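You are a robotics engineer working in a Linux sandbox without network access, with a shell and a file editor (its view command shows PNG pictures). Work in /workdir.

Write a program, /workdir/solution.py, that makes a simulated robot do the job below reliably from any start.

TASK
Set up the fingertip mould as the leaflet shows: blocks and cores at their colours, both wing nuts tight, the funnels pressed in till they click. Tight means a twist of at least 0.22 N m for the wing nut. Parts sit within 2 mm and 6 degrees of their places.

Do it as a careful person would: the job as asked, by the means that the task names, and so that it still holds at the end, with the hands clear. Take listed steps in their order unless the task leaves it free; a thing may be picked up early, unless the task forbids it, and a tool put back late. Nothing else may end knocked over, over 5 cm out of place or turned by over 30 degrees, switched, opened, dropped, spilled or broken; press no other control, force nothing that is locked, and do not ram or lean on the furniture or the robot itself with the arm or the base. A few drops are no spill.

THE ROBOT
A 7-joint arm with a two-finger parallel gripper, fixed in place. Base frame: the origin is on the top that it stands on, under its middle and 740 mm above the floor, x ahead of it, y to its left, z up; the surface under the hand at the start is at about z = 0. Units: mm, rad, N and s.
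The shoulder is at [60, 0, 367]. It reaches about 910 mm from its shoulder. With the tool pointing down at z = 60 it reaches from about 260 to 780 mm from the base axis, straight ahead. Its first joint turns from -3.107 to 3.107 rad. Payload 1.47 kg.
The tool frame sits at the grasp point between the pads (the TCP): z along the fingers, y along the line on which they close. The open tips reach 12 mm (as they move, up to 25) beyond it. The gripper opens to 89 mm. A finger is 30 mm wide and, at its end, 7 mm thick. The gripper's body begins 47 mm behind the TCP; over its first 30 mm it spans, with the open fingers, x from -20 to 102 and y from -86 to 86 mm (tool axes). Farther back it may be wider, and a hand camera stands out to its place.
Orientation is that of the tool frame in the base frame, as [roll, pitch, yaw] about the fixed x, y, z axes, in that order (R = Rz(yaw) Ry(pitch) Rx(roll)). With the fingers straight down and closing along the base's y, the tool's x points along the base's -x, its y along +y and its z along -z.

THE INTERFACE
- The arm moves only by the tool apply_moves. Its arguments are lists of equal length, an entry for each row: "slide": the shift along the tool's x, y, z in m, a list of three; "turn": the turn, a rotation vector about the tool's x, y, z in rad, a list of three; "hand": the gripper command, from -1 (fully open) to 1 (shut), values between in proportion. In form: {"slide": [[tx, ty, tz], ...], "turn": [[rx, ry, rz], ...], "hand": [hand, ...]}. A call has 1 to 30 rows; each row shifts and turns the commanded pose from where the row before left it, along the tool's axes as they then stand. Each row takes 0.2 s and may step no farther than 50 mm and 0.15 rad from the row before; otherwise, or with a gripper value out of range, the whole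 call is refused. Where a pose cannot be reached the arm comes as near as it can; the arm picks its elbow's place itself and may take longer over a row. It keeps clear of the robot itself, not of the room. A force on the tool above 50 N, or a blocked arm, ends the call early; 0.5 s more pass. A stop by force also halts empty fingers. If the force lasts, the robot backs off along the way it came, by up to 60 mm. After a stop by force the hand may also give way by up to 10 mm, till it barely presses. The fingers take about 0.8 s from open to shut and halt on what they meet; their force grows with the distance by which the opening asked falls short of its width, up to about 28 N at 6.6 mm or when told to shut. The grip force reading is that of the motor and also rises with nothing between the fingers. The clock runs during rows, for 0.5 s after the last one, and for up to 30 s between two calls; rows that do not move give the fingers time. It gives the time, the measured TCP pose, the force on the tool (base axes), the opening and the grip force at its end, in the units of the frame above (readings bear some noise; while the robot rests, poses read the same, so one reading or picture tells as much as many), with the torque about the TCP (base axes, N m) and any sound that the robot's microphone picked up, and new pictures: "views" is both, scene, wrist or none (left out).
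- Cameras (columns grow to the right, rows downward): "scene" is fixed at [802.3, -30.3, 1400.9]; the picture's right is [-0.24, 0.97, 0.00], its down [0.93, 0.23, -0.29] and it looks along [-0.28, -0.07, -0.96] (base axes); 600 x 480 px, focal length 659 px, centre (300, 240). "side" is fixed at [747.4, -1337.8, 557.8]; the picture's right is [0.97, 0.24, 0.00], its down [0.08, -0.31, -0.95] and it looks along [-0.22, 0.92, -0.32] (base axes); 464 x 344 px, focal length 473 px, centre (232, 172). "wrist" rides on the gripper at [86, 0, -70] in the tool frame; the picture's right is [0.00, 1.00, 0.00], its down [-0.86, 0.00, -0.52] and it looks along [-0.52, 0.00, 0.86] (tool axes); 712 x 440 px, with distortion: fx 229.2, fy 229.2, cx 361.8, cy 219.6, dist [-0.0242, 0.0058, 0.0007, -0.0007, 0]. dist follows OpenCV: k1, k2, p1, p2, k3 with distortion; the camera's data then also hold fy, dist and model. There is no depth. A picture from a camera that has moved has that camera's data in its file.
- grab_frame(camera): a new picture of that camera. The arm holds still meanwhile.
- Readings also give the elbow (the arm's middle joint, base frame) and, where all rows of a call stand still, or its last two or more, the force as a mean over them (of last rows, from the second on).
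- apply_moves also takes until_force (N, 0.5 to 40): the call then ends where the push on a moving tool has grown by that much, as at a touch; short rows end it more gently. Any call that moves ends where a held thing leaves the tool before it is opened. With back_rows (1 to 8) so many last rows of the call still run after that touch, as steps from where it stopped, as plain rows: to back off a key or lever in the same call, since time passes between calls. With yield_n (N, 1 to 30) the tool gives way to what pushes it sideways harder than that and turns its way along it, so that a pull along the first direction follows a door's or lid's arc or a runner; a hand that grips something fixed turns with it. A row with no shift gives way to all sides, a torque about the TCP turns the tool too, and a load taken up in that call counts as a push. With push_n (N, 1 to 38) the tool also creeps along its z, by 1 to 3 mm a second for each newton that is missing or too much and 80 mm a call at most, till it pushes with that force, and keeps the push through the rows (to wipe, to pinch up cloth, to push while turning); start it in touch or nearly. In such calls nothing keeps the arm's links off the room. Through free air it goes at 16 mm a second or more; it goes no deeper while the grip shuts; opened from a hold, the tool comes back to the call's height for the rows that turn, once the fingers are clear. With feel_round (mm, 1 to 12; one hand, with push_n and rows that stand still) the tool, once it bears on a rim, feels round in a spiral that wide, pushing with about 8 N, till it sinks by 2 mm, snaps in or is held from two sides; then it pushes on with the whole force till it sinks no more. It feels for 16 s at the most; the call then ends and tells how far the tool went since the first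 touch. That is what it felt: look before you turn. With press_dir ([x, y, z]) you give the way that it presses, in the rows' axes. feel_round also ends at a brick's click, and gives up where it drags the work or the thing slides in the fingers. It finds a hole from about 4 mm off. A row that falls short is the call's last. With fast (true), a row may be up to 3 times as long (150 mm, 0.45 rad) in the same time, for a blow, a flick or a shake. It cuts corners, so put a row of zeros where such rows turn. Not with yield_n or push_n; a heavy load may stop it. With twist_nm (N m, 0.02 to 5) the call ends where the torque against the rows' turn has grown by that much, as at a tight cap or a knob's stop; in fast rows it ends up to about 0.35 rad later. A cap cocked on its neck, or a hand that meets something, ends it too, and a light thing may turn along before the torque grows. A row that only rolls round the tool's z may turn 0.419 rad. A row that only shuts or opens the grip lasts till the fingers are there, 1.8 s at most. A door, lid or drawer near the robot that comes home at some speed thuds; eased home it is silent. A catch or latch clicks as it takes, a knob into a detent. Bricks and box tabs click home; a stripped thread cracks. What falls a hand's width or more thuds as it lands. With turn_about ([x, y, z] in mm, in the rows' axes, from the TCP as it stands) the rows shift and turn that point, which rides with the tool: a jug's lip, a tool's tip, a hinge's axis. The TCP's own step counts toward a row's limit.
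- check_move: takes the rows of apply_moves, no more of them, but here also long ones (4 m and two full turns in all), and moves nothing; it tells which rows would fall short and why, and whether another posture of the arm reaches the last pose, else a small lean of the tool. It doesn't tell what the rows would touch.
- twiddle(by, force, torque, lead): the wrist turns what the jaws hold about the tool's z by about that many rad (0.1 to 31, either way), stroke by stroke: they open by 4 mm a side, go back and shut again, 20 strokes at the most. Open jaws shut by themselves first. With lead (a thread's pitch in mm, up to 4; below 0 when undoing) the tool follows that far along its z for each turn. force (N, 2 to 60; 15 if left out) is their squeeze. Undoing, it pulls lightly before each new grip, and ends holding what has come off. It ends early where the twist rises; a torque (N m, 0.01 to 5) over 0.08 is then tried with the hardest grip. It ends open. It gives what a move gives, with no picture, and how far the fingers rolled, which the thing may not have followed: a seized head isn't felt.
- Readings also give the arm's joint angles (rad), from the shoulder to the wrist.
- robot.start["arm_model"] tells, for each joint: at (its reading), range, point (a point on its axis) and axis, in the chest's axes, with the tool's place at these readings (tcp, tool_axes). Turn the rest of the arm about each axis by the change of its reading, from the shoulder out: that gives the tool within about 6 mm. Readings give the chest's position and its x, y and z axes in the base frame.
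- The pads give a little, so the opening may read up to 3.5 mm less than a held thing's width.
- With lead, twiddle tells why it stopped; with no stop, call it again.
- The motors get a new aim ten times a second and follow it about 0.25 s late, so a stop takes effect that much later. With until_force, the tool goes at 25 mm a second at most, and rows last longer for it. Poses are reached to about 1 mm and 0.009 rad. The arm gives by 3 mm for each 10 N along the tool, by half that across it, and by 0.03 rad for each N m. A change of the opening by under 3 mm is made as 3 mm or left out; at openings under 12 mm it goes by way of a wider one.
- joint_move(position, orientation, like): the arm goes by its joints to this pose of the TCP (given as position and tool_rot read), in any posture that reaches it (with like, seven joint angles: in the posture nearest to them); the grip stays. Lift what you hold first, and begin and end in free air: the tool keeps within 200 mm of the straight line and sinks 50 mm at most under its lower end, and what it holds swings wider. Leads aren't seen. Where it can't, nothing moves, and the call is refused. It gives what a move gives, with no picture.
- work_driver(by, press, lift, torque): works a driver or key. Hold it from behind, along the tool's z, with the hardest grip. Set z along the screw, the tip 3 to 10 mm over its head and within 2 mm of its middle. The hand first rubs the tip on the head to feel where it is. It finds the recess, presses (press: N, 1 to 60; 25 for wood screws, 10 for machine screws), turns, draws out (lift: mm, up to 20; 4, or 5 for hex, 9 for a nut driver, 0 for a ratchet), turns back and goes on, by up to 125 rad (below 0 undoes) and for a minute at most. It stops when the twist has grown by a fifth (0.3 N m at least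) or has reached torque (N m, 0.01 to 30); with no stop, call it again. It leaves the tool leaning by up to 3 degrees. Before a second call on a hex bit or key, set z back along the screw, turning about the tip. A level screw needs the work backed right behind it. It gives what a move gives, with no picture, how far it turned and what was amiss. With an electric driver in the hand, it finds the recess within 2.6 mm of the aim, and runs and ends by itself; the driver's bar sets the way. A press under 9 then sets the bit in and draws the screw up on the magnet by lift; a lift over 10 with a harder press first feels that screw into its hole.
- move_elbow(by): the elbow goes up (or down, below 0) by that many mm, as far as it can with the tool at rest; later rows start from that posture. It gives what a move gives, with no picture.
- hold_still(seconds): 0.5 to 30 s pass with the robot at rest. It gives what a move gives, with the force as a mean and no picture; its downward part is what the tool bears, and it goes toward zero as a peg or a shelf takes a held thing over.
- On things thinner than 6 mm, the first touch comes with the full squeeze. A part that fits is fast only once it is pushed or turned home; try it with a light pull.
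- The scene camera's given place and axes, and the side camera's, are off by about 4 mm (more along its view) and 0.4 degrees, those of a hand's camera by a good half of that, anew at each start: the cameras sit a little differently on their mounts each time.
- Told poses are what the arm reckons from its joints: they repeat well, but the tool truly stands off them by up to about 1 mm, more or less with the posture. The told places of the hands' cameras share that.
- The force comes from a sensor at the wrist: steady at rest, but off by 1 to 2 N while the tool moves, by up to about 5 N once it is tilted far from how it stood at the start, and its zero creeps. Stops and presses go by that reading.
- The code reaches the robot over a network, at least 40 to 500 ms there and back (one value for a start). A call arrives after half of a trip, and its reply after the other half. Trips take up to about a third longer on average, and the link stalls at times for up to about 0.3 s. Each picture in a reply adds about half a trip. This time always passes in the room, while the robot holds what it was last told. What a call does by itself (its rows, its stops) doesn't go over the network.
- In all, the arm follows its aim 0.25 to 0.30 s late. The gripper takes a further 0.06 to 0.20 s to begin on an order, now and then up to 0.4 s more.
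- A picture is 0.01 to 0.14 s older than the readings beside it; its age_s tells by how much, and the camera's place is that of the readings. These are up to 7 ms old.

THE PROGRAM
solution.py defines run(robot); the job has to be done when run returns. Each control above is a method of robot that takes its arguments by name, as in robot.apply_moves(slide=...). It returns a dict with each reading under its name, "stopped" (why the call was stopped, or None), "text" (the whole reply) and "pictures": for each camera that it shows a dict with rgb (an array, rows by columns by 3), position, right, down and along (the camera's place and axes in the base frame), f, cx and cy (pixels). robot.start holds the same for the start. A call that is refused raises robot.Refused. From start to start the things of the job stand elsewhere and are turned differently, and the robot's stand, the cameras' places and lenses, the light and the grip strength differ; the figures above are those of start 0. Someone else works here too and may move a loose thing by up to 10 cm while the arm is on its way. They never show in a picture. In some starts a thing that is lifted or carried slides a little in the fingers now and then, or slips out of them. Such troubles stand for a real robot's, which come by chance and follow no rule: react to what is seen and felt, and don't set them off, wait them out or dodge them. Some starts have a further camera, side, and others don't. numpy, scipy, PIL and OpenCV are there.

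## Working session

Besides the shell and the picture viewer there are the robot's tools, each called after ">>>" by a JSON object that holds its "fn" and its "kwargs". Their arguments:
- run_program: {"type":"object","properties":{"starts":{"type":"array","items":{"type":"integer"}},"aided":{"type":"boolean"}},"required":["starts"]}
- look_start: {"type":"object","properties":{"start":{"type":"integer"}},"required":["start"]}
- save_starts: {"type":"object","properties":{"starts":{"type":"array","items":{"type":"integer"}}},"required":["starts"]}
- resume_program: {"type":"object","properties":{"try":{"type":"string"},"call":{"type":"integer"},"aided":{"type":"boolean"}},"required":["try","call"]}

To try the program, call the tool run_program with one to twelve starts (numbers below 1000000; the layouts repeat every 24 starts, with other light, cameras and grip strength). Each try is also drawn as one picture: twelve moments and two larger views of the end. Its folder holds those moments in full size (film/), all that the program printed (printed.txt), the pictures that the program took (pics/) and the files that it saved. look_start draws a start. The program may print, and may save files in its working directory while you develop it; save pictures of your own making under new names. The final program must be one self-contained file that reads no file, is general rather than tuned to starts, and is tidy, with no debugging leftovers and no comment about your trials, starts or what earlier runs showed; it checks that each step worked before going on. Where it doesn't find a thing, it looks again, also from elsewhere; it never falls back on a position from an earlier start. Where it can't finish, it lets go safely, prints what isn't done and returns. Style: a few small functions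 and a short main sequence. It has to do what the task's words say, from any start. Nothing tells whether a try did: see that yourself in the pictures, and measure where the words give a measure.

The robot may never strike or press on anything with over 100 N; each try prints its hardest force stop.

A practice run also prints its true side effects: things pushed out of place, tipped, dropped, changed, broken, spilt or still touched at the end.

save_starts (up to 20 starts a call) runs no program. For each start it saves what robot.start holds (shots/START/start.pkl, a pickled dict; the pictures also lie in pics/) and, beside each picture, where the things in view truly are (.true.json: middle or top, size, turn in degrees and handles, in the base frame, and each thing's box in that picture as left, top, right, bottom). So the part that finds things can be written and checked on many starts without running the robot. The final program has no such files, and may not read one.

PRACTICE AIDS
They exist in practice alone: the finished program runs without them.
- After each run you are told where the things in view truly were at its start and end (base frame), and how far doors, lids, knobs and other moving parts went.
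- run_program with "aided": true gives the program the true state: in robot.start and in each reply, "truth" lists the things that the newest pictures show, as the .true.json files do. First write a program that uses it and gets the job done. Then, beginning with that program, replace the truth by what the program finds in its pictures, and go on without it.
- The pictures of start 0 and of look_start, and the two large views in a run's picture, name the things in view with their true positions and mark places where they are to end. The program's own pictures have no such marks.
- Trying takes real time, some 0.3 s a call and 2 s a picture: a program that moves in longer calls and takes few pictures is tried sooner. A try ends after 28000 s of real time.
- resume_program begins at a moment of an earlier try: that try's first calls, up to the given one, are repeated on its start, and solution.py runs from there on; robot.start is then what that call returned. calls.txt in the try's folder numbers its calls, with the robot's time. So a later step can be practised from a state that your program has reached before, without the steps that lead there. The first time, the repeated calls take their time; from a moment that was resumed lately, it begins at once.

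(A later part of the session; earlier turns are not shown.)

```bash
cd /workdir/dev; cat src/1_geometry.py src/2_shapes.py
```

```text
"""Set up the fingertip mould: blocks, core plate, cores, keeper bar, wing nuts, funnels.

Lengths are in mm, angles in rad, poses are 4 x 4 matrices. The mould's frame has its origin on
the table under the middle pocket, x along the pockets and y towards the leaflet.
"""
from dataclasses import dataclass, replace
from itertools import product

import cv2
import numpy as np
from scipy.spatial import ConvexHull, cKDTree
from scipy.spatial.transform import Rotation

PI = np.pi
DEG = PI / 180
X, Y, Z = np.eye(3)


class Trouble(Exception):
    """A step did not work out."""


# ---------------------------------------------------------------------------------- geometry

def shift(x=0.0, y=0.0, z=0.0):
    pose = np.eye(4)
    pose[:3, 3] = x, y, z
    return pose


def turn(rotvec):
    pose = np.eye(4)
    pose[:3, :3] = cv2.Rodrigues(np.asarray(rotvec, float))[0]
    return pose


def inverse(pose):
    return np.linalg.inv(pose)


def carry(pose, points):
    return np.asarray(points, float) @ pose[:3, :3].T + pose[:3, 3]


def nudge(pose, twist):
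    """The pose shifted and turned about its own origin, in the base's axes."""
    moved = turn(twist[3:]) @ pose
    moved[:3, 3] = pose[:3, 3] + twist[:3]
    return moved


def offset(start, end):
    """The twist that nudges start to end."""
    rotvec = Rotation.from_matrix(end[:3, :3] @ start[:3, :3].T).as_rotvec()
    return np.concatenate([end[:3, 3] - start[:3, 3], rotvec])


def norm(vectors):
    return np.linalg.norm(vectors, axis=-1)


def unit(vectors):
    return vectors / (norm(vectors)[..., None] + 1e-12)


def wrap(angle):
    return (angle + PI) % (2 * PI) - PI


def heading(vector):
    return np.arctan2(vector[1], vector[0])


def box(xs, ys, zs):
    return np.array(list(product(xs, ys, zs)), float)


def ring(radius, z, x=0.0, y=0.0, corners=20):
    angles = np.arange(corners) * 2 * PI / corners
    return np.column_stack([x + radius * np.cos(angles), y + radius * np.sin(angles), np.full(corners, z)])


def lathe(profile, x=0.0, y=0.0, corners=20):
    return np.vstack([ring(radius, z, x, y, corners) for radius, z in profile])


def oblong(length, width, z, x=0.0, y=0.0, radius=0.0):
    """The outline of a level rectangle with rounded corners, anticlockwise."""
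    arc = np.linspace(0, PI / 2, 4) if radius else [0]
    return np.array([[x + sx * (length / 2 - radius) + radius * np.cos(a + k * PI / 2),
                      y + sy * (width / 2 - radius) + radius * np.sin(a + k * PI / 2), z]
                     for k, (sx, sy) in enumerate([(1, 1), (-1, 1), (-1, -1), (1, -1)]) for a in arc])


def slab(length, width, zs, x=0.0, y=0.0, radius=0.0):
    return np.vstack([oblong(length, width, z, x, y, radius) for z in zs])


class Shape:
    """A body made of convex solids, with the rims of its holes as further edges."""

    def __init__(self, solids, rims=(), spacing=3.0):
        self.solids = solids
        self.corners = np.vstack(solids)
        self.middle = (self.corners.min(0) + self.corners.max(0)) / 2
        self.boxes = np.array([[solid.min(0), solid.max(0)] for solid in solids])
        self.radius = norm(self.corners - self.middle).max()
        self.planes, edges, normals, cloud = [], [], [], []
        for solid in solids:
            hull = ConvexHull(solid)
            self.planes.append(np.unique(hull.equations.round(5), axis=0))
            for face, (triangle, neighbours) in enumerate(zip(hull.simplices, hull.neighbors)):
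                cloud.append(self.fill(solid[triangle], spacing))
                for k, other in enumerate(neighbours):
                    pair = hull.equations[[face, other], :3]
                    if other > face and pair[0] @ pair[1] < 0.9999:
                        edges.append(solid[np.delete(triangle, k)])
                        normals.append(pair)
        for rim in rims:
            normal = unit(np.cross(rim[1] - rim[0], rim[2] - rim[1]))
            edges.extend(np.stack([rim, np.roll(rim, -1, 0)], 1))
            normals.extend([[normal, normal]] * len(rim))
        self.edges, self.normals = np.array(edges), np.array(normals)
        cloud = np.vstack([self.corners] + cloud)
        self.cloud = cloud[np.unique(np.round(cloud / spacing), axis=0, return_index=True)[1]]

    @staticmethod
    def fill(triangle, spacing):
        """Points spread over a triangle."""
        count = int(norm(triangle - np.roll(triangle, 1, 0)).max() / spacing) + 1
        a, b = (index / count for index in np.triu_indices(count + 1))
        return np.column_stack([a, b - a, 1 - b]) @ triangle

    def hides(self, points, eye):
        """Which of the points this body hides from the eye (all in its own frame)."""
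        hidden = np.zeros(len(points), bool)
        near = norm(np.cross(unit(points - eye), self.middle - eye)) < self.radius
        for planes in self.planes if near.any() else ():
            height = points[near] @ planes[:, :3].T + planes[:, 3] + 0.15
            slope = (eye - points[near]) @ planes[:, :3].T + 1e-9
            crossing = -height / slope
            hidden[near] |= np.where(slope < 0, crossing, 0).max(1) < np.where(slope > 0, crossing, 1).min(1)
        return hidden
# ------------------------------------------------------------------------------------ things

COLOURS = ("red", "yellow", "blue")
STATIONS = (-60.0, 0.0, 60.0)
STUDS = (-108.0, 108.0)
STUD_Y, FUNNEL_Y, STUD_TOP = -7.0, 14.0, 88.0
WING = [(6.5, 3), (15.6, 7.2), (19.6, 15.8), (18.7, 20), (16.3, 21.8), (11, 21.3), (6.5, 11.5)]

MOULD = Shape([slab(279.4, 89.4, (0, 8)), slab(184, 68, (8, 24))]
              + [lathe([(3.9, 8), (3.9, STUD_TOP - 1), (3, STUD_TOP)], x, STUD_Y, 12) for x in STUDS],
              [oblong(45.2, 51, 24, x) for x in STATIONS])
LABEL = Shape([box((-21, 21), (-46, -33), (7, 23))], spacing=50)
BLOCKS = [Shape([slab(43.9, 49.9, (1.3, 36), radius=1)], [oblong(width, 39.3, 36, radius=5)]) for width in (19.3, 23.3, 27.3)]
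PLATE = Shape([slab(244, 54, (0, 8), radius=6)],
              [ring(4.3, 8, x, STUD_Y) for x in STUDS] + [ring(4.85, 8, x, FUNNEL_Y) for x in STATIONS]
              + [oblong(14.5, 8.4, 8, x, STUD_Y) for x in STATIONS])
CORE = Shape([slab(29.6, 17.5, (30.3, 41.7)), slab(12.8, 6.9, (0.3, 30.3))])
BAR = Shape([slab(239.4, 17.8, (0, 10), radius=3)], [ring(4.3, 10, x) for x in STUDS])
NUT = Shape([lathe([(8.3, 0), (8.3, 11)])]
            + [np.array([[side * x, y, z] for x, z in WING for y in (-1.5, 1.5)]) for side in (-1, 1)], spacing=3)
FUNNEL = Shape([lathe([(4.8, 0), (4.8, 7)]), lathe([(8, 7), (8, 32)]), lathe([(8, 32), (13.5, 41), (13.5, 57)])])
CORE_RACK = Shape([slab(170, 26, (3, 26)), slab(186, 26, (0, 3))], [oblong(16, 10, 26, x) for x in (-62, 0, 62)])
FUNNEL_RACK = Shape([slab(150, 26, (3, 14)), slab(166, 26, (0, 3))], [ring(6, 14, x) for x in (-58, 0, 58)])

RESTS = Shape([slab(10, 56, (0, 12), x) for x in (-66, 66)] + [slab(132, 16, (0, 4))])
BOARD = Shape([np.array([[x, y, z] for x in (-210, 210) for y, z in ((-97, 5), (-96, 4), (52, 264), (53, 263))])])
EASEL = Shape([np.array([[x, y, z] for x in (-212, 212) for y, z in ((-100, 0), (50, 268), (100, 268), (100, 0))])], spacing=10)
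BEHIND_EASEL = Shape([box((-280, 280), (100, 420), (0, 268))], spacing=30)
STAND = Shape([box((-137, 137), (-132, 212), (68, 101))], spacing=8)
PEDESTAL = Shape([lathe([(118, 0), (118, 68)])], spacing=10)
COLUMN = Shape([lathe([(60, 100), (60, 400)], 60)], spacing=20)
POLE = Shape([lathe([(35, 100), (35, 1000)], -100, 170, 8)], spacing=25)


def resting(shape, *attitudes):
    """Poses of a shape on the table; an attitude is a tilt about x and y, a range of headings and a height."""
    poses = []
    for tilt_x, tilt_y, headings, height in attitudes:
        pose = turn([tilt_x * DEG, tilt_y * DEG, 0]) @ shift(*-shape.middle)
        pose = shift(z=height - carry(pose, shape.corners)[:, 2].min()) @ pose
        poses += [turn(Z * yaw * DEG) @ pose for yaw in range(0, headings, 3 if shape.radius > 100 else 10)]
    return poses


@dataclass
class Pinch:
    """A way to hold a part: the closing direction, the width, and the patch that the pads should cover."""
    axis: np.ndarray
    up: np.ndarray
    width: float
    patch: np.ndarray
    enough: float


def pinch(axis, width, across, heights, enough, middle=0.0):
    up = Y if axis[2] else Z
    patch = [a * np.cross(axis, up) + h * up + middle * axis for a in np.linspace(*across, 9) for h in np.linspace(*heights, 9)]
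    return Pinch(axis, up, width, np.array(patch), enough)


@dataclass
class Kind:
    """What parts of one sort share.

    turns is the number of headings in which such a part looks the same, rests are the poses in which it
    may be found, and stages the tilts in which it may be put down for a regrasp, each with a cost.
    """
    name: str
    shape: Shape
    turns: int
    rests: list
    pinches: list
    stages: list


BLOCK_KINDS = {colour: Kind("block", shape, 2, resting(shape, (0, 0, 180, 1.3), (90, 0, 360, 0), (0, 90, 360, 0), (180, 0, 180, 0)),
                            [pinch(Y, 50, (-21, 21), (2, 36), 0.3), pinch(X, 44, (-24, 24), (2, 36), 0.28),
                             pinch(Z, 36, (-20, 20), (-23, 23), 0.3, 18)],
                            [((0, 0), 0), ((90, 0), 4), ((0, 90), 4)])
               for colour, shape in zip(COLOURS, BLOCKS)}
PLATE_KIND = Kind("core plate", PLATE, 1, resting(PLATE, (0, 0, 360, 12), (180, 0, 360, 6)), [pinch(Y, 54, (-30, 30), (0, 8), 0.45)], [((0, 0), 0)])
BAR_KIND = Kind("keeper bar", BAR, 2, resting(BAR, (0, 0, 180, 12), (90, 0, 180, 0)), [pinch(Y, 18, (-30, 30), (0, 10), 0.3)], [((0, 0), 0)])
CORE_KIND = Kind("core", CORE, 2, resting(CORE, (0, 0, 180, 0.3), (0, 0, 180, 4.3), (180, 0, 180, 0), (80, 0, 360, 0), (0, 75, 360, 0)),
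                 [pinch(Y, 18, (-15, 15), (30, 42), 0.5), pinch(X, 30, (-9, 9), (30, 42), 0.6),
                  pinch(X, 13, (-3.5, 3.5), (2, 28), 0.6), pinch(Y, 7, (-6.5, 6.5), (2, 28), 0.6)], [((80, 0), 0)])
NUT_KIND = Kind("wing nut", NUT, 2, resting(NUT, (0, 0, 180, 0), (90, 0, 360, 0), (180, 0, 180, 0)),
                [pinch(X, 39.2, (-1.5, 1.5), (14, 19), 1.0)], [((0, 0), 0), ((15, 0), 0.4), ((-15, 0), 0.4), ((25, 0), 1.2), ((-25, 0), 1.2), ((90, 0), 5)])
FUNNEL_KIND = Kind("funnel", FUNNEL, 12, resting(FUNNEL, (60, 0, 360, 0), (81, 0, 360, 0), (102, 0, 360, 0), (0, 0, 1, 7), (180, 0, 1, 0)),
                   [pinch(turn(Z * yaw * DEG)[:3, 0], 27, (-1, 1), (41, 57), 0.9) for yaw in range(0, 180, 30)], [((81, 0), 0)])


@dataclass(eq=False)
class Thing:
    name: str
    shape: Shape
    pose: np.ndarray = None
    colour: str = None
    kind: Kind = None
    placed: bool = False

    @property
    def middle(self):
        return carry(self.pose, self.shape.middle)

    @property
    def cloud(self):
        return carry(self.pose, self.shape.cloud)

    def at(self, pose):
        return replace(self, pose=pose)

    def hides(self, points, eye):
        local = inverse(self.pose)
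        return self.shape.hides(carry(local, points), carry(local, eye))


def new_part(kind, colour):
    return Thing(f"{colour} {kind.name}" if kind.name in ("block", "core") else kind.name, kind.shape, None, colour, kind)
```

```bash
cd /workdir/dev; cat src/3_vision.py src/4_kinematics.py
```

```text
# ------------------------------------------------------------------------------------ vision

FINE_REACH = 4


def camera_pose(picture):
    pose = shift(*picture["position"])
    pose[:3, :3] = Rotation.from_matrix(np.column_stack([picture["right"], picture["down"], picture["along"]])).as_matrix()
    return pose


class View:
    """One picture with its camera, which sits on a carrier in the pose given by mount."""

    def __init__(self, picture, carrier, mount, hand=()):
        self.rgb, self.carrier, self.mount = np.asarray(picture["rgb"], np.float32), carrier, mount
        self.focal = np.array([picture["f"], picture.get("fy", picture["f"])])
        self.centre = np.array([picture["cx"], picture["cy"]]) - 0.5
        self.distortion = np.asarray(picture.get("dist", np.zeros(5)), float)
        self.size = np.array(self.rgb.shape[1::-1])
        self.hand = list(hand)
        self.masks = self.classify(np.log(cv2.GaussianBlur(self.rgb, (0, 0), 0.6) + 4))

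    def classify(self, log):
        """A mask for each colour, judged against the table's colour, the commonest warm one in reach."""
        spots = np.array([[x, y, 0] for x in range(150, 800, 12) for y in range(-650, 500, 12)], float)
        spots = sample(log, self.project(spots[self.sees(spots)])[None])[0] if self.sees(spots).any() else log[::9, ::9]
        spots = spots.reshape(-1, 3)
        warmth = spots[:, 0] - spots[:, 2]
        spots, warmth = spots[spots[:, 1] > 4.2], warmth[spots[:, 1] > 4.2]
        levels = np.arange(-0.1, 0.7, 0.01)
        usual = levels[np.argmax((abs(warmth - levels[:, None]) < 0.04).sum(1) * (levels + 0.15) ** 2)]
        red, green, blue = np.moveaxis(log - np.median(spots[np.argsort(abs(warmth - usual))[:len(spots) // 8 + 1]], 0), 2, 0)
        light, cool = (red + green + blue) / 3, blue - red
        masks = {"red": (red - green > 0.5) & (green - blue < 0.3), "yellow": green - blue > 0.25,
                 "blue": (cool > 0.75) & (blue > -1.9), "black": (light < -0.75) & (abs(cool - 0.3) < 0.45),
                 "cream": (cool > 0.085) & (cool < 0.195 + 0.11 * light) & (light > -0.6),
                 "grey": (cool > 0.13) & (cool < 0.55) & (light > -0.8),
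                 "table": (abs(red - green) < 0.1) & (abs(cool) < 0.13)}
        return {colour: mask.astype(np.float32) for colour, mask in masks.items()}

    @property
    def pose(self):
        return self.carrier @ self.mount

    @property
    def eye(self):
        return self.pose[:3, 3]

    def project(self, points):
        local = carry(inverse(self.pose), points)
        x, y = np.moveaxis(np.clip(local[..., :2] / np.maximum(local[..., 2:], 1), -2.5, 2.5), -1, 0)
        k1, k2, p1, p2, k3 = self.distortion
        r2 = x * x + y * y
        scale = 1 + r2 * (k1 + r2 * (k2 + r2 * k3))
        return np.stack([x * scale + 2 * p1 * x * y + p2 * (r2 + 2 * x * x),
                         y * scale + 2 * p2 * x * y + p1 * (r2 + 2 * y * y)], -1) * self.focal + self.centre

    def ray(self, pixel):
        point = ((np.asarray(pixel, float) - self.centre) / self.focal).reshape(1, 1, 2)
        return self.pose[:3, :3] @ np.append(cv2.undistortPoints(point, np.eye(3), self.distortion), 1)

    def ground(self, pixel, height):
        """Where the pixel's ray meets a level plane."""
        ray = self.ray(pixel)
        return self.eye + ray * (height - self.eye[2]) / min(ray[2], -1e-6)

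    def sees(self, points, things=()):
        """Which of the points are in the picture and hidden neither by the hand nor by the things."""
        pixels = self.project(points)
        seen = ((pixels > 4) & (pixels < self.size - 5)).all(1) & (carry(inverse(self.pose), points)[:, 2] > 20)
        for thing in [*self.hand, *things]:
            seen[seen] = ~thing.hides(points[seen], self.eye)
        return seen


def sample(image, pixels):
    pixels = np.asarray(pixels, np.float32)
    return cv2.remap(image, pixels[..., 0], pixels[..., 1], cv2.INTER_CUBIC, borderMode=cv2.BORDER_REPLICATE)


def outline(view, thing, others=()):
    """Points on the thing's edges in view: places, pixels, outward pixel normals, and which are contour."""
    shape, eye = thing.shape, carry(inverse(thing.pose), view.eye)
    facing = np.einsum("ekj,ej->ek", shape.normals, eye - shape.edges[:, 0]) > 0
    bend = (shape.normals[:, 0] * shape.normals[:, 1]).sum(1)
    contour = facing[:, 0] != facing[:, 1]
    use = contour | (facing.all(1) & ((bend > 0.99995) | (bend < 0.3)))
    ends = carry(thing.pose, shape.edges[use])
    pixels = view.project(ends)
    counts = np.clip(np.round(norm(pixels[:, 0] - pixels[:, 1]) / 2.5), 1, 60).astype(int)
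    edge = np.repeat(np.arange(len(ends)), counts)
    along = (np.arange(len(edge)) - (np.cumsum(counts) - counts)[edge] + 0.5) / counts[edge]
    direction = ends[edge, 1] - ends[edge, 0]
    points = ends[edge, 0] + along[:, None] * direction
    seen = view.sees(points, [thing, *others])
    points, direction, edge = points[seen], direction[seen], edge[seen]
    pixels = view.project(points)
    normals = unit(view.project(points + 1e-3 * direction) - pixels) @ np.array([[0, 1], [-1, 0]])
    outward = view.project(points + 0.1 * shape.normals[use][edge].sum(1) @ thing.pose[:3, :3].T) - pixels
    normals *= np.where((normals * outward).sum(1) < 0, -1, 1)[:, None]
    return points, pixels, normals, contour[use][edge]


def find_edges(view, pixels, normals, reach, colour, contour):
    """How far along each normal the picture has an edge, and how clear that edge is (0 to 1)."""
    steps = np.arange(-np.ceil(reach) - 1, np.ceil(reach) + 1.1, 0.5)
    lines = pixels[:, None] + steps[:, None] * normals[:, None]
    sideways = (normals @ np.array([[0, 1], [-1, 0]]))[:, None]
    profile = sum(sample(view.rgb, lines + k * sideways) for k in (-1, 0, 1)) / 3
    change = profile[:, 2:] - profile[:, :-2]
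    slope = norm(2 * change - change.mean(2, keepdims=True))
    before, here, after, steps = slope[:, :-2], slope[:, 1:-1], slope[:, 2:], steps[2:-2]
    likeness = np.ones(here.shape)
    if colour:
        inside, outside = (sample(view.masks[colour], lines[:, 2:-2] + k * normals[:, None]).clip(0, 1) for k in (-1.5, 2.5))
        likeness = 0.15 + 0.85 * np.where(contour[:, None], inside * (1 - 0.5 * outside), np.maximum(inside, outside))
    merit = ((here >= before) & (here > after)) * np.sqrt(here) * likeness * np.exp(-(steps / reach) ** 2)
    best = np.arange(len(pixels)), merit.argmax(1)
    fine = 0.25 * (before - after)[best] / np.minimum((before - 2 * here + after)[best], -1e-6)
    return steps[best[1]] + np.clip(fine, -0.5, 0.5), np.clip((here[best] - 4) / 12, 0, 1) * likeness[best] * (merit[best] > 0)


def find_drift(view, pixels, normals, reach):
    """The common shift of the pixels, up to reach, that brings most of them onto edges of the picture."""
    steps = np.arange(-reach, reach + 0.5)
    drifts = np.array(list(product(steps, steps)))
    spots, normals = pixels[::1 + len(pixels) // 150, None] + drifts, normals[::1 + len(pixels) // 150, None]
    change = norm(sample(view.rgb, spots + normals) - sample(view.rgb, spots - normals))
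    return drifts[(np.tanh(change / 50).mean(0) * (1 - 0.1 * (norm(drifts) / reach) ** 2)).argmax()]


def edge_equations(view, thing, others, reach, frame):
    """Pixel misfits of the edges, their weights, and their slopes by the thing's and the camera's twist."""
    points, pixels, normals, contour = outline(view, thing, others)
    if len(points) == 0:
        return np.zeros(0), np.zeros(0), np.zeros((0, 12))
    drift = find_drift(view, pixels, normals, reach) if reach > FINE_REACH else np.zeros(2)
    misfit, weight = find_edges(view, pixels + drift, normals, min(reach, FINE_REACH), thing.colour, contour)
    misfit += normals @ drift
    local = carry(inverse(view.pose), points)
    scaled = normals * view.focal / local[:, 2:]
    in_camera = np.column_stack([scaled, -(scaled * local[:, :2]).sum(1) / local[:, 2]])
    in_frame = in_camera @ view.pose[:3, :3].T @ frame[:3, :3]
    return misfit, weight, np.hstack([in_frame, np.cross(carry(inverse(frame), points), in_frame),
                                      -in_camera, -np.cross(local, in_camera)])


def fit(thing, views, spread, others=(), reaches=(8, 4, 3, 2, 1.5), frame=None, camera_spread=np.zeros(6)):
    """Move the thing till its edges match the pictures; tell the share of its edges that then do.

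    spread holds how far its pose may be off along and about the axes of the frame (the base's axes
    through its middle, if none is given). With a camera_spread the views' common camera mount is adjusted too.
    """
    frame, scale = shift(*thing.middle) if frame is None else frame, np.concatenate([spread, camera_spread])
    start, mount, state, moved = inverse(frame) @ thing.pose, views[0].mount.copy(), np.zeros(12), frame
    for reach in reaches:
        misfit, weight, slopes = map(np.concatenate, zip(*[edge_equations(v, thing, others, reach, moved) for v in views]))
        slopes, step = slopes * scale, np.zeros(12)
        for noise in np.linspace(reach, min(reach, FINE_REACH), 5):
            trust = weight / (1 + ((misfit - slopes @ step) / (noise / 4)) ** 2) / (0.5 * noise) ** 2
            step = np.linalg.solve(slopes.T * trust @ slopes + np.eye(12), slopes.T * trust @ misfit - state)
        state += step
        moved = frame @ nudge(np.eye(4), (scale * state)[:6])
        thing.pose = moved @ start
        if camera_spread.any():
            views[0].mount[:] = mount @ nudge(np.eye(4), (scale * state)[6:])
    return float(np.mean(weight * (abs(misfit - slopes @ step) < 0.8))) if len(misfit) > 15 else 0.0


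def evidence(view, spots, colour, things):
    """For a grid of spots: 1 where the view shows the colour, -1 where it shows another, 0 where it cannot tell."""
    value = 2 * sample(view.masks[colour], view.project(spots)).clip(0, 1).ravel() - 1
    rays = spots.reshape(-1, 3) - view.eye
    below = view.eye - rays * view.eye[2] / rays[:, 2:]
    value *= view.sees(below, [thing for thing in things if thing.colour in (colour, "any")])
    value[value < 0] *= 0.3 + 0.7 * view.sees(below[value < 0], things)
    return value.reshape(spots.shape[:2])


def level_grid(centre, half_x, half_y, cell, height=12.0):
    """A level grid of spots, by default at the usual height of parts on the table."""
    xs, ys = (middle + cell * np.arange(-(half // cell), half // cell + 1) for middle, half in zip(centre, (half_x, half_y)))
    return np.stack(np.meshgrid(xs, ys, [height]), -1)[:, :, 0]


def blobs(part, views, things, spots):
    """The spots of a grid where the views agree on a patch of the part's colour, the best first."""
    cell = norm(spots[0, 0] - spots[0, 1])
    plans = np.array([evidence(view, spots, part.colour, things) for view in views])
    weights = np.array([norm(spots - view.eye) ** -2 for view in views]) * 400 ** 2
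    plan = ((plans * weights).sum(0) / ((abs(plans) * weights).sum(0) + 0.3)).astype(np.float32)
    size = np.ptp(part.shape.corners, axis=0).prod() ** (1 / 3) / cell
    merit = cv2.GaussianBlur(plan, (0, 0), 0.25 * size) - 0.7 * cv2.GaussianBlur(plan, (0, 0), 1.2 * size)
    peaks = (merit == cv2.dilate(merit, np.ones((7, 7)))) & (merit > 0.1) & (cv2.GaussianBlur(plan, (0, 0), 1) > -0.3)
    return spots[peaks][np.argsort(-merit[peaks])]


def silhouette(thing, eye, spots):
    """A template on the grid: positive where the eye sees the thing, negative just around it."""
    cell, mask = norm(spots[0, 0] - spots[0, 1]), np.zeros(spots.shape[:2], np.uint8)
    for solid in thing.shape.solids:
        rays = carry(thing.pose, solid) - eye
        flat = (eye + rays * (spots[0, 0, 2] - eye[2]) / rays[:, 2:] - spots[0, 0])[:, :2] / cell
        cv2.fillConvexPoly(mask, cv2.convexHull(np.round(flat * 16).astype(np.int32)), 255, cv2.LINE_AA, 4)
    inner = np.maximum(0, mask.astype(np.float32) / 128 - 1)
    around = cv2.dilate(inner, np.ones((5, 5))) - inner
    return 0.65 * inner / (inner.sum() + 1) - 0.35 * around / (around.sum() + 1)


def match(part, views, things, spot, count=5):
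    """The resting poses near a spot whose silhouettes suit the views best, each with its merit."""
    radius = part.shape.radius
    cell, half, slack = min(3.0, radius / 15), radius + 15, 0.3 * radius + 15 if radius < 100 else radius
    spots, window = level_grid(spot, half + slack, half + slack, cell), level_grid(spot, half, half, cell)
    plans = cv2.merge([evidence(view, spots, part.colour, things) for view in views])
    found = []
    for rest in part.kind.rests:
        there = part.at(shift(*spot[:2]) @ rest)
        merits = cv2.matchTemplate(plans, cv2.merge([silhouette(there, view.eye, window) for view in views]), cv2.TM_CCORR)
        _, merit, _, (i, j) = cv2.minMaxLoc(merits)
        found.append((merit / len(views), shift(*(spots[j, i] - window[0, 0])) @ there.pose))
    best = []
    for merit, pose in sorted(found, key=lambda guess: -guess[0]):
        if len(best) < count and all(norm(offset(pose, other)[3:]) > 19 * DEG for _, other in best):
            best.append((merit, pose))
    return best


def views_of(spot, views, things, count=4):
    """The nearest of the views that look down on a spot with nothing large in the way."""
    around = spot + ring(14, 0, corners=6)
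    costs = [norm(spot - view.eye) / (view.sees(around, things).mean() ** 2 + 1e-9) for view in views]
    return [views[i] for i in np.argsort(costs) if costs[i] < 900 and unit(views[i].eye - spot)[2] > 0.45][:count]


def lay_flat(part):
    """If the part lies very nearly as it does at rest on a level support, take it to lie just so."""
    level_roll(part)
    for rest in part.kind.rests:
        up, height = part.pose[:3, :3] @ rest[2, :3], carry(rest, part.shape.middle)[2]
        if up[2] > np.cos(min(3 * DEG, 1.1 / part.shape.radius + 0.003)) and abs(height - part.middle[2]) < 1.8:
            part.pose = shift(*part.middle[:2], height) @ turn(np.cross(up, Z)) @ shift(*-part.middle) @ part.pose
            return


def level_roll(part):
    """Turn a lying round part about its own axis till its x is level."""
    if part.kind.turns > 2 and abs(part.pose[2, 2]) < 0.9:
        part.pose = part.pose @ turn(Z * np.arctan2(-part.pose[2, 0], part.pose[2, 1]))


def appraise(part, pose, views, things):
    """Refine a guess of a part's pose; give its rank among guesses, its merit by edges and silhouettes, and the pose."""
    there = part.at(pose)
    merit = fit(there, views, [5, 5, 3, 0.12, 0.12, 0.12], things, (4, 3, 2, 2, 1.5, 1.5))
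    lay_flat(there)
    half, cell = part.shape.radius + 15, min(3.0, part.shape.radius / 15)
    spots = level_grid(there.middle, half, half, cell, there.middle[2])
    merit += np.mean([(evidence(view, spots, part.colour, things) * silhouette(there, view.eye, spots)).sum() for view in views])
    edges = sum(len(outline(view, there, things)[0]) for view in views)
    return merit + 0.35 * np.log(edges + 1), merit, there.pose


def locate(part, views, things, spots):
    """The pose of a part that lies where it was last known or somewhere on the grid of spots, or None."""
    screens, found = [thing for thing in things if thing.shape.radius > 150], []
    if part.pose is not None:
        found.append(appraise(part, part.pose, views, things))
    for spot in blobs(part, views, things, spots)[:3]:
        near = views_of(spot, views, screens)
        guesses = match(part, near, things, spot) if near else []
        found += [appraise(part, pose, near, things) for merit, pose in guesses if merit > max(0.3, guesses[0][0] - 0.12)]
        if any(merit > 1.4 for _, merit, _ in found):
            break
    _, merit, pose = max(found, key=lambda guess: guess[0], default=(0, 0, None))
    return pose if merit > 0.85 else None
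# -------------------------------------------------------------------------------- kinematics

UPPER_ARM, FOREARM, WRIST = np.array([52.5, 0, 293]), np.array([-77.5, 0, 342.5]), np.array([-76, 0, 247])
FULL_WIDTH, CAMERA = 88.9, np.array([86.0, 0, -70])


def spin(axis, angles):
    """Rotation matrices about y (axis 1) or z (axis 2) for an array of angles."""
    i, j = (2, 0) if axis == 1 else (0, 1)
    matrices = np.zeros(np.shape(angles) + (3, 3))
    matrices[..., axis, axis] = 1
    matrices[..., i, i] = matrices[..., j, j] = np.cos(angles)
    matrices[..., j, i] = np.sin(angles)
    matrices[..., i, j] = -matrices[..., j, i]
    return matrices


class Kinematics:
    def __init__(self, start):
        self.shoulder = np.add(start["chest position"], start["arm_model"]["point"][1])
        self.low, self.high = np.array(start["arm_model"]["range"]).T
        self.refused = []

    def forward(self, joints):
        """Elbow, wrist and tool pose for joint angles (one set or many)."""
        q = np.moveaxis(np.asarray(joints, float), -1, 0)
        upper = spin(2, q[0]) @ spin(1, q[1]) @ spin(2, q[2])
        fore = upper @ spin(1, q[3])
        last = fore @ spin(2, q[4]) @ spin(1, q[5])
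        elbow = self.shoulder + upper @ UPPER_ARM
        wrist = elbow + fore @ FOREARM
        tool = np.tile(np.eye(4), q[0].shape + (1, 1))
        tool[..., :3, :3], tool[..., :3, 3] = last @ spin(2, q[6] + PI), wrist + last @ WRIST
        return elbow, wrist, tool

    def postures(self, tool, rolls=np.linspace(-3.0, 3.0, 61)):
        """All sets of joint angles that reach the pose with one of these angles of the last joint."""
        q7, branch = np.tile(rolls, 2), np.repeat([1, -1], len(rolls))
        last = tool[:3, :3] @ spin(2, -q7 - PI)
        line = tool[:3, 3] - last @ WRIST - self.shoulder
        a, b = norm(UPPER_ARM), norm(FOREARM)
        bend = (norm(line) ** 2 - a * a - b * b) / (2 * a * b)
        q4 = np.arccos(np.clip(bend, -1, 1)) + np.arcsin(UPPER_ARM[0] / a) - np.arcsin(FOREARM[0] / b)
        own_line, own_axis = unit(UPPER_ARM + spin(1, q4) @ FOREARM), spin(1, q4)[:, :, 2]
        line = unit(line)
        x, _, z = np.einsum("nij,ni->jn", last, line)
        cone = (own_line * own_axis).sum(1) / np.hypot(x, z)
        q6 = wrap(np.arctan2(-x, z) + branch * np.arccos(np.clip(cone, -1, 1)))
        fifth = last @ spin(1, -q6)

        def triad(along, axis):
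            normal = unit(np.cross(axis, along))
            return np.stack([along, normal, np.cross(along, normal)], -1)

        upper = triad(line, fifth[:, :, 2]) @ triad(own_line, own_axis).swapaxes(1, 2)
        roll = (upper @ spin(1, q4)).swapaxes(1, 2) @ fifth
        joints = np.column_stack([np.arctan2(upper[:, 1, 2], upper[:, 0, 2]), np.arccos(np.clip(upper[:, 2, 2], -1, 1)),
                                  np.arctan2(upper[:, 2, 1], -upper[:, 2, 0]), q4,
                                  np.arctan2(roll[:, 1, 0], roll[:, 0, 0]), q6, q7])
        joints = joints[(abs(bend) < 1) & (abs(cone) < 1)]
        mirrored = joints * [1, -1, 1, 1, 1, 1, 1]
        mirrored[:, [0, 2]] = wrap(mirrored[:, [0, 2]] + PI)
        joints = np.vstack([joints, mirrored])
        return joints[(self.slack(joints) > 0.02).all(1)]

    def slack(self, joints):
        """How far each joint is from its ends; the elbow's end is where the forearm comes near the shoulder."""
        slack = np.minimum(joints - self.low, self.high - joints)
        fold = np.interp(joints[..., 2], [0.5, 1.0, 1.6, 2.3], [3.05, 2.82, 2.75, 2.68]) - joints[..., 3]
        for refused in self.refused:
            fold = np.minimum(fold, norm((joints - refused)[..., 1:]) - 0.1)
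        slack[..., 3] = np.minimum(slack[..., 3], fold)
        return slack

    def raised(self, joints, height):
        """The posture nearest to this one in which the tool is moved straight up to that height, if it is lower."""
        tool = self.forward(joints)[2]
        postures = self.postures(shift(z=max(0, height - tool[2, 3])) @ tool, joints[6] + np.linspace(-0.4, 0.4, 17))
        return min(postures, key=lambda posture: norm(posture - joints), default=joints)

    def strain(self, joints):
        """How awkward postures are: near the joints' ends, stretched out, or with a low or twisted elbow."""
        _, q2, q3, q4, q5, _, _ = np.moveaxis(joints, -1, 0)
        return ((np.maximum(0, 1 - self.slack(joints) / 0.3) ** 2).sum(-1) + 1.5 * np.maximum(0, 1 - (q4 - 0.4) / 0.45) ** 2
                + 0.4 * q3 ** 2 + 0.15 * q5 ** 2 + 0.3 * np.maximum(0, -q2) ** 2)


def fingertip(width):
    """How far the fingers reach beyond the TCP at this opening."""
    return np.sqrt(55 ** 2 - (width / 2 - 9) ** 2) - 30.04


def hand_boxes(width):
    """The hand as boxes (lowest corner, highest corner) in the tool's frame; the fingers' ends come first."""
    y, z = width / 2, fingertip(width)
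    side = np.array([[[-15, y, z - 12], [15, y + 8, z]],
                     [[-15, y, z - 38], [15, y + 12, z - 12]],
                     [[-12, y, z - 52], [12, y + 24, z - 38]],
                     [[-18, 0, -100], [18, y + 40, z - 52]]])
    other_side = side.copy()
    other_side[:, :, 1] = -side[:, ::-1, 1]
    body = [[[-20, -50, -77], [20, 50, -47]], [[-38, -56, -150], [38, 56, -77]], [[20, -24, -105], [103, 24, -58]]]
    return np.concatenate([np.stack([side, other_side], 1).reshape(-1, 2, 3), body])


def box_distances(points, boxes):
    """For each box, how far the nearest of the points is from it (below 0: inside)."""
    if len(points) == 0:
        return np.full(len(boxes), np.inf)
    outside = np.maximum(boxes[:, :1] - points, points - boxes[:, 1:])
    return (norm(np.maximum(outside, 0)) + np.minimum(outside.max(2), 0)).min(1)


class Space:
    """The free space above the table between some things, for the arm with its hand and load."""

    def __init__(self, kinematics, things, load=None):
        self.kinematics, self.load = kinematics, load
        self.points = np.vstack([thing.cloud for thing in things if thing.pose is not None])
        self.tree = cKDTree(self.points)

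    def near(self, place, radius):
        return self.points[norm(self.points - place) < radius]

    def posture(self, tools, start=None):
        """The cost of the best posture in which the arm can go through these poses, and its joints at the last."""
        joints, costs = None, 0.0
        for tool in tools:
            postures = self.kinematics.postures(tool)
            if len(postures) == 0:
                return np.inf, None
            room = self.arm_room(postures)
            strain = self.kinematics.strain(postures) + np.where(room > 0, np.maximum(0, 1 - room / 35) ** 2 * 2, np.inf)
            if joints is not None:
                steps = norm(postures[:, None] - joints)
                strain = strain + (costs + np.where(steps < 0.9, steps ** 2, np.inf)).min(1)
            joints, costs = postures, strain
        if start is not None:
            costs = costs + 0.1 * len(tools) * norm(joints - start)
        return costs.min() / len(tools), joints[costs.argmin()] if costs.min() < np.inf else None

    def gaps(self, tool, boxes):
        """For each of the boxes in the tool's frame, the distance to the nearest thing (exact up to 30)."""
        local = carry(inverse(tool), self.points)
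        near = ((local > boxes[:, 0].min(0) - 30) & (local < boxes[:, 1].max(0) + 30)).all(1)
        return box_distances(local[near], boxes)

    @staticmethod
    def heights(tool, boxes):
        return tool[2, 3] + np.minimum(*np.moveaxis(boxes * tool[2, :3], 1, 0)).sum(1)

    def arm_room(self, joints):
        """How far the arm's links keep from the things and the table, for one posture or many."""
        elbow, wrist, tool = self.kinematics.forward(joints)
        flange = tool[..., :3, 3] - 175 * tool[..., :3, 2]
        head = tool[..., :3, 3] - 240 * tool[..., :3, 2]
        balls = np.stack([0.7 * elbow + 0.3 * self.kinematics.shoulder, elbow, 0.67 * elbow + 0.33 * wrist,
                          0.33 * elbow + 0.67 * wrist, wrist, head, flange], -2)
        return (np.minimum(self.tree.query(balls)[0], balls[..., 2]) - [70, 80, 70, 70, 72, 58, 48]).min(-1)

    def hand_room(self, tool, width):
        """The least clearance of the hand and its load in this pose."""
        bodies = [(tool, hand_boxes(width))] + ([(tool @ self.load.pose, self.load.shape.boxes)] if self.load else [])
        return min(min(self.gaps(pose, boxes).min(), self.heights(pose, boxes).min()) for pose, boxes in bodies)

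    def room(self, joints, width):
        """The least clearance of arm, hand and load in this posture."""
        return min(self.arm_room(joints) + 10, self.hand_room(self.kinematics.forward(joints)[2], width),
                   23 + 300 * self.kinematics.slack(joints)[3])

    def route(self, start, goal, width, margin=22.0):
        """Postures between which the joints can turn evenly from start to goal, or None."""
        ends = [(end, min(margin, self.room(end, width) - 3)) for end in (start, goal)]
        if ends[1][1] < -2:
            return None

        def free(a, b):
            steps = np.linspace(a, b, int(abs(b - a)[:6].max() / 0.035 + abs(b - a)[6] / 0.15) + 3)[1:-1]
            order = np.argsort(np.arange(len(steps)) * 0.618 % 1)
            return all(self.room(q, width) > min([margin] + [room + 40 * abs(q - end).max() for end, room in ends])
                       for q in steps[order])

        if free(start, goal):
            return [goal]
        for height in (70, 100, 130, 170, 220):
            path = [start, self.kinematics.raised(start, height), self.kinematics.raised(goal, height), goal]
            if all(free(a, b) for a, b in zip(path, path[1:])):
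                return self.shorten(path, free)
        random, trees = np.random.default_rng(0), [[[start]], [[goal]]]
        for attempt in range(300):
            spread = 0.15 + attempt / 300
            via = start + (goal - start) * random.uniform() + random.normal(0, spread, 7) * [1, 1, 1, 1, 0.5, 1, 0.5]
            via = np.clip(via - [0, 0.15, 0, 0.15, 0, 0, 0], self.kinematics.low + 0.1, self.kinematics.high - 0.1)
            if self.room(via, width) < margin:
                continue
            paths = [min(tree, key=lambda path: norm(path[-1] - via)) for tree in trees]
            joined = [free(path[-1], via) for path in paths]
            if all(joined):
                return self.shorten(paths[0] + [via] + paths[1][::-1], free)
            for tree, path, ok in zip(trees, paths, joined):
                tree += [path + [via]] * ok
        return None

    @staticmethod
    def shorten(path, free):
        short, i = [], 0
        while i < len(path) - 1:
            i = next(j for j in range(len(path) - 1, i, -1) if j == i + 1 or free(path[i], path[j]))
            short.append(path[i])
        return short
```

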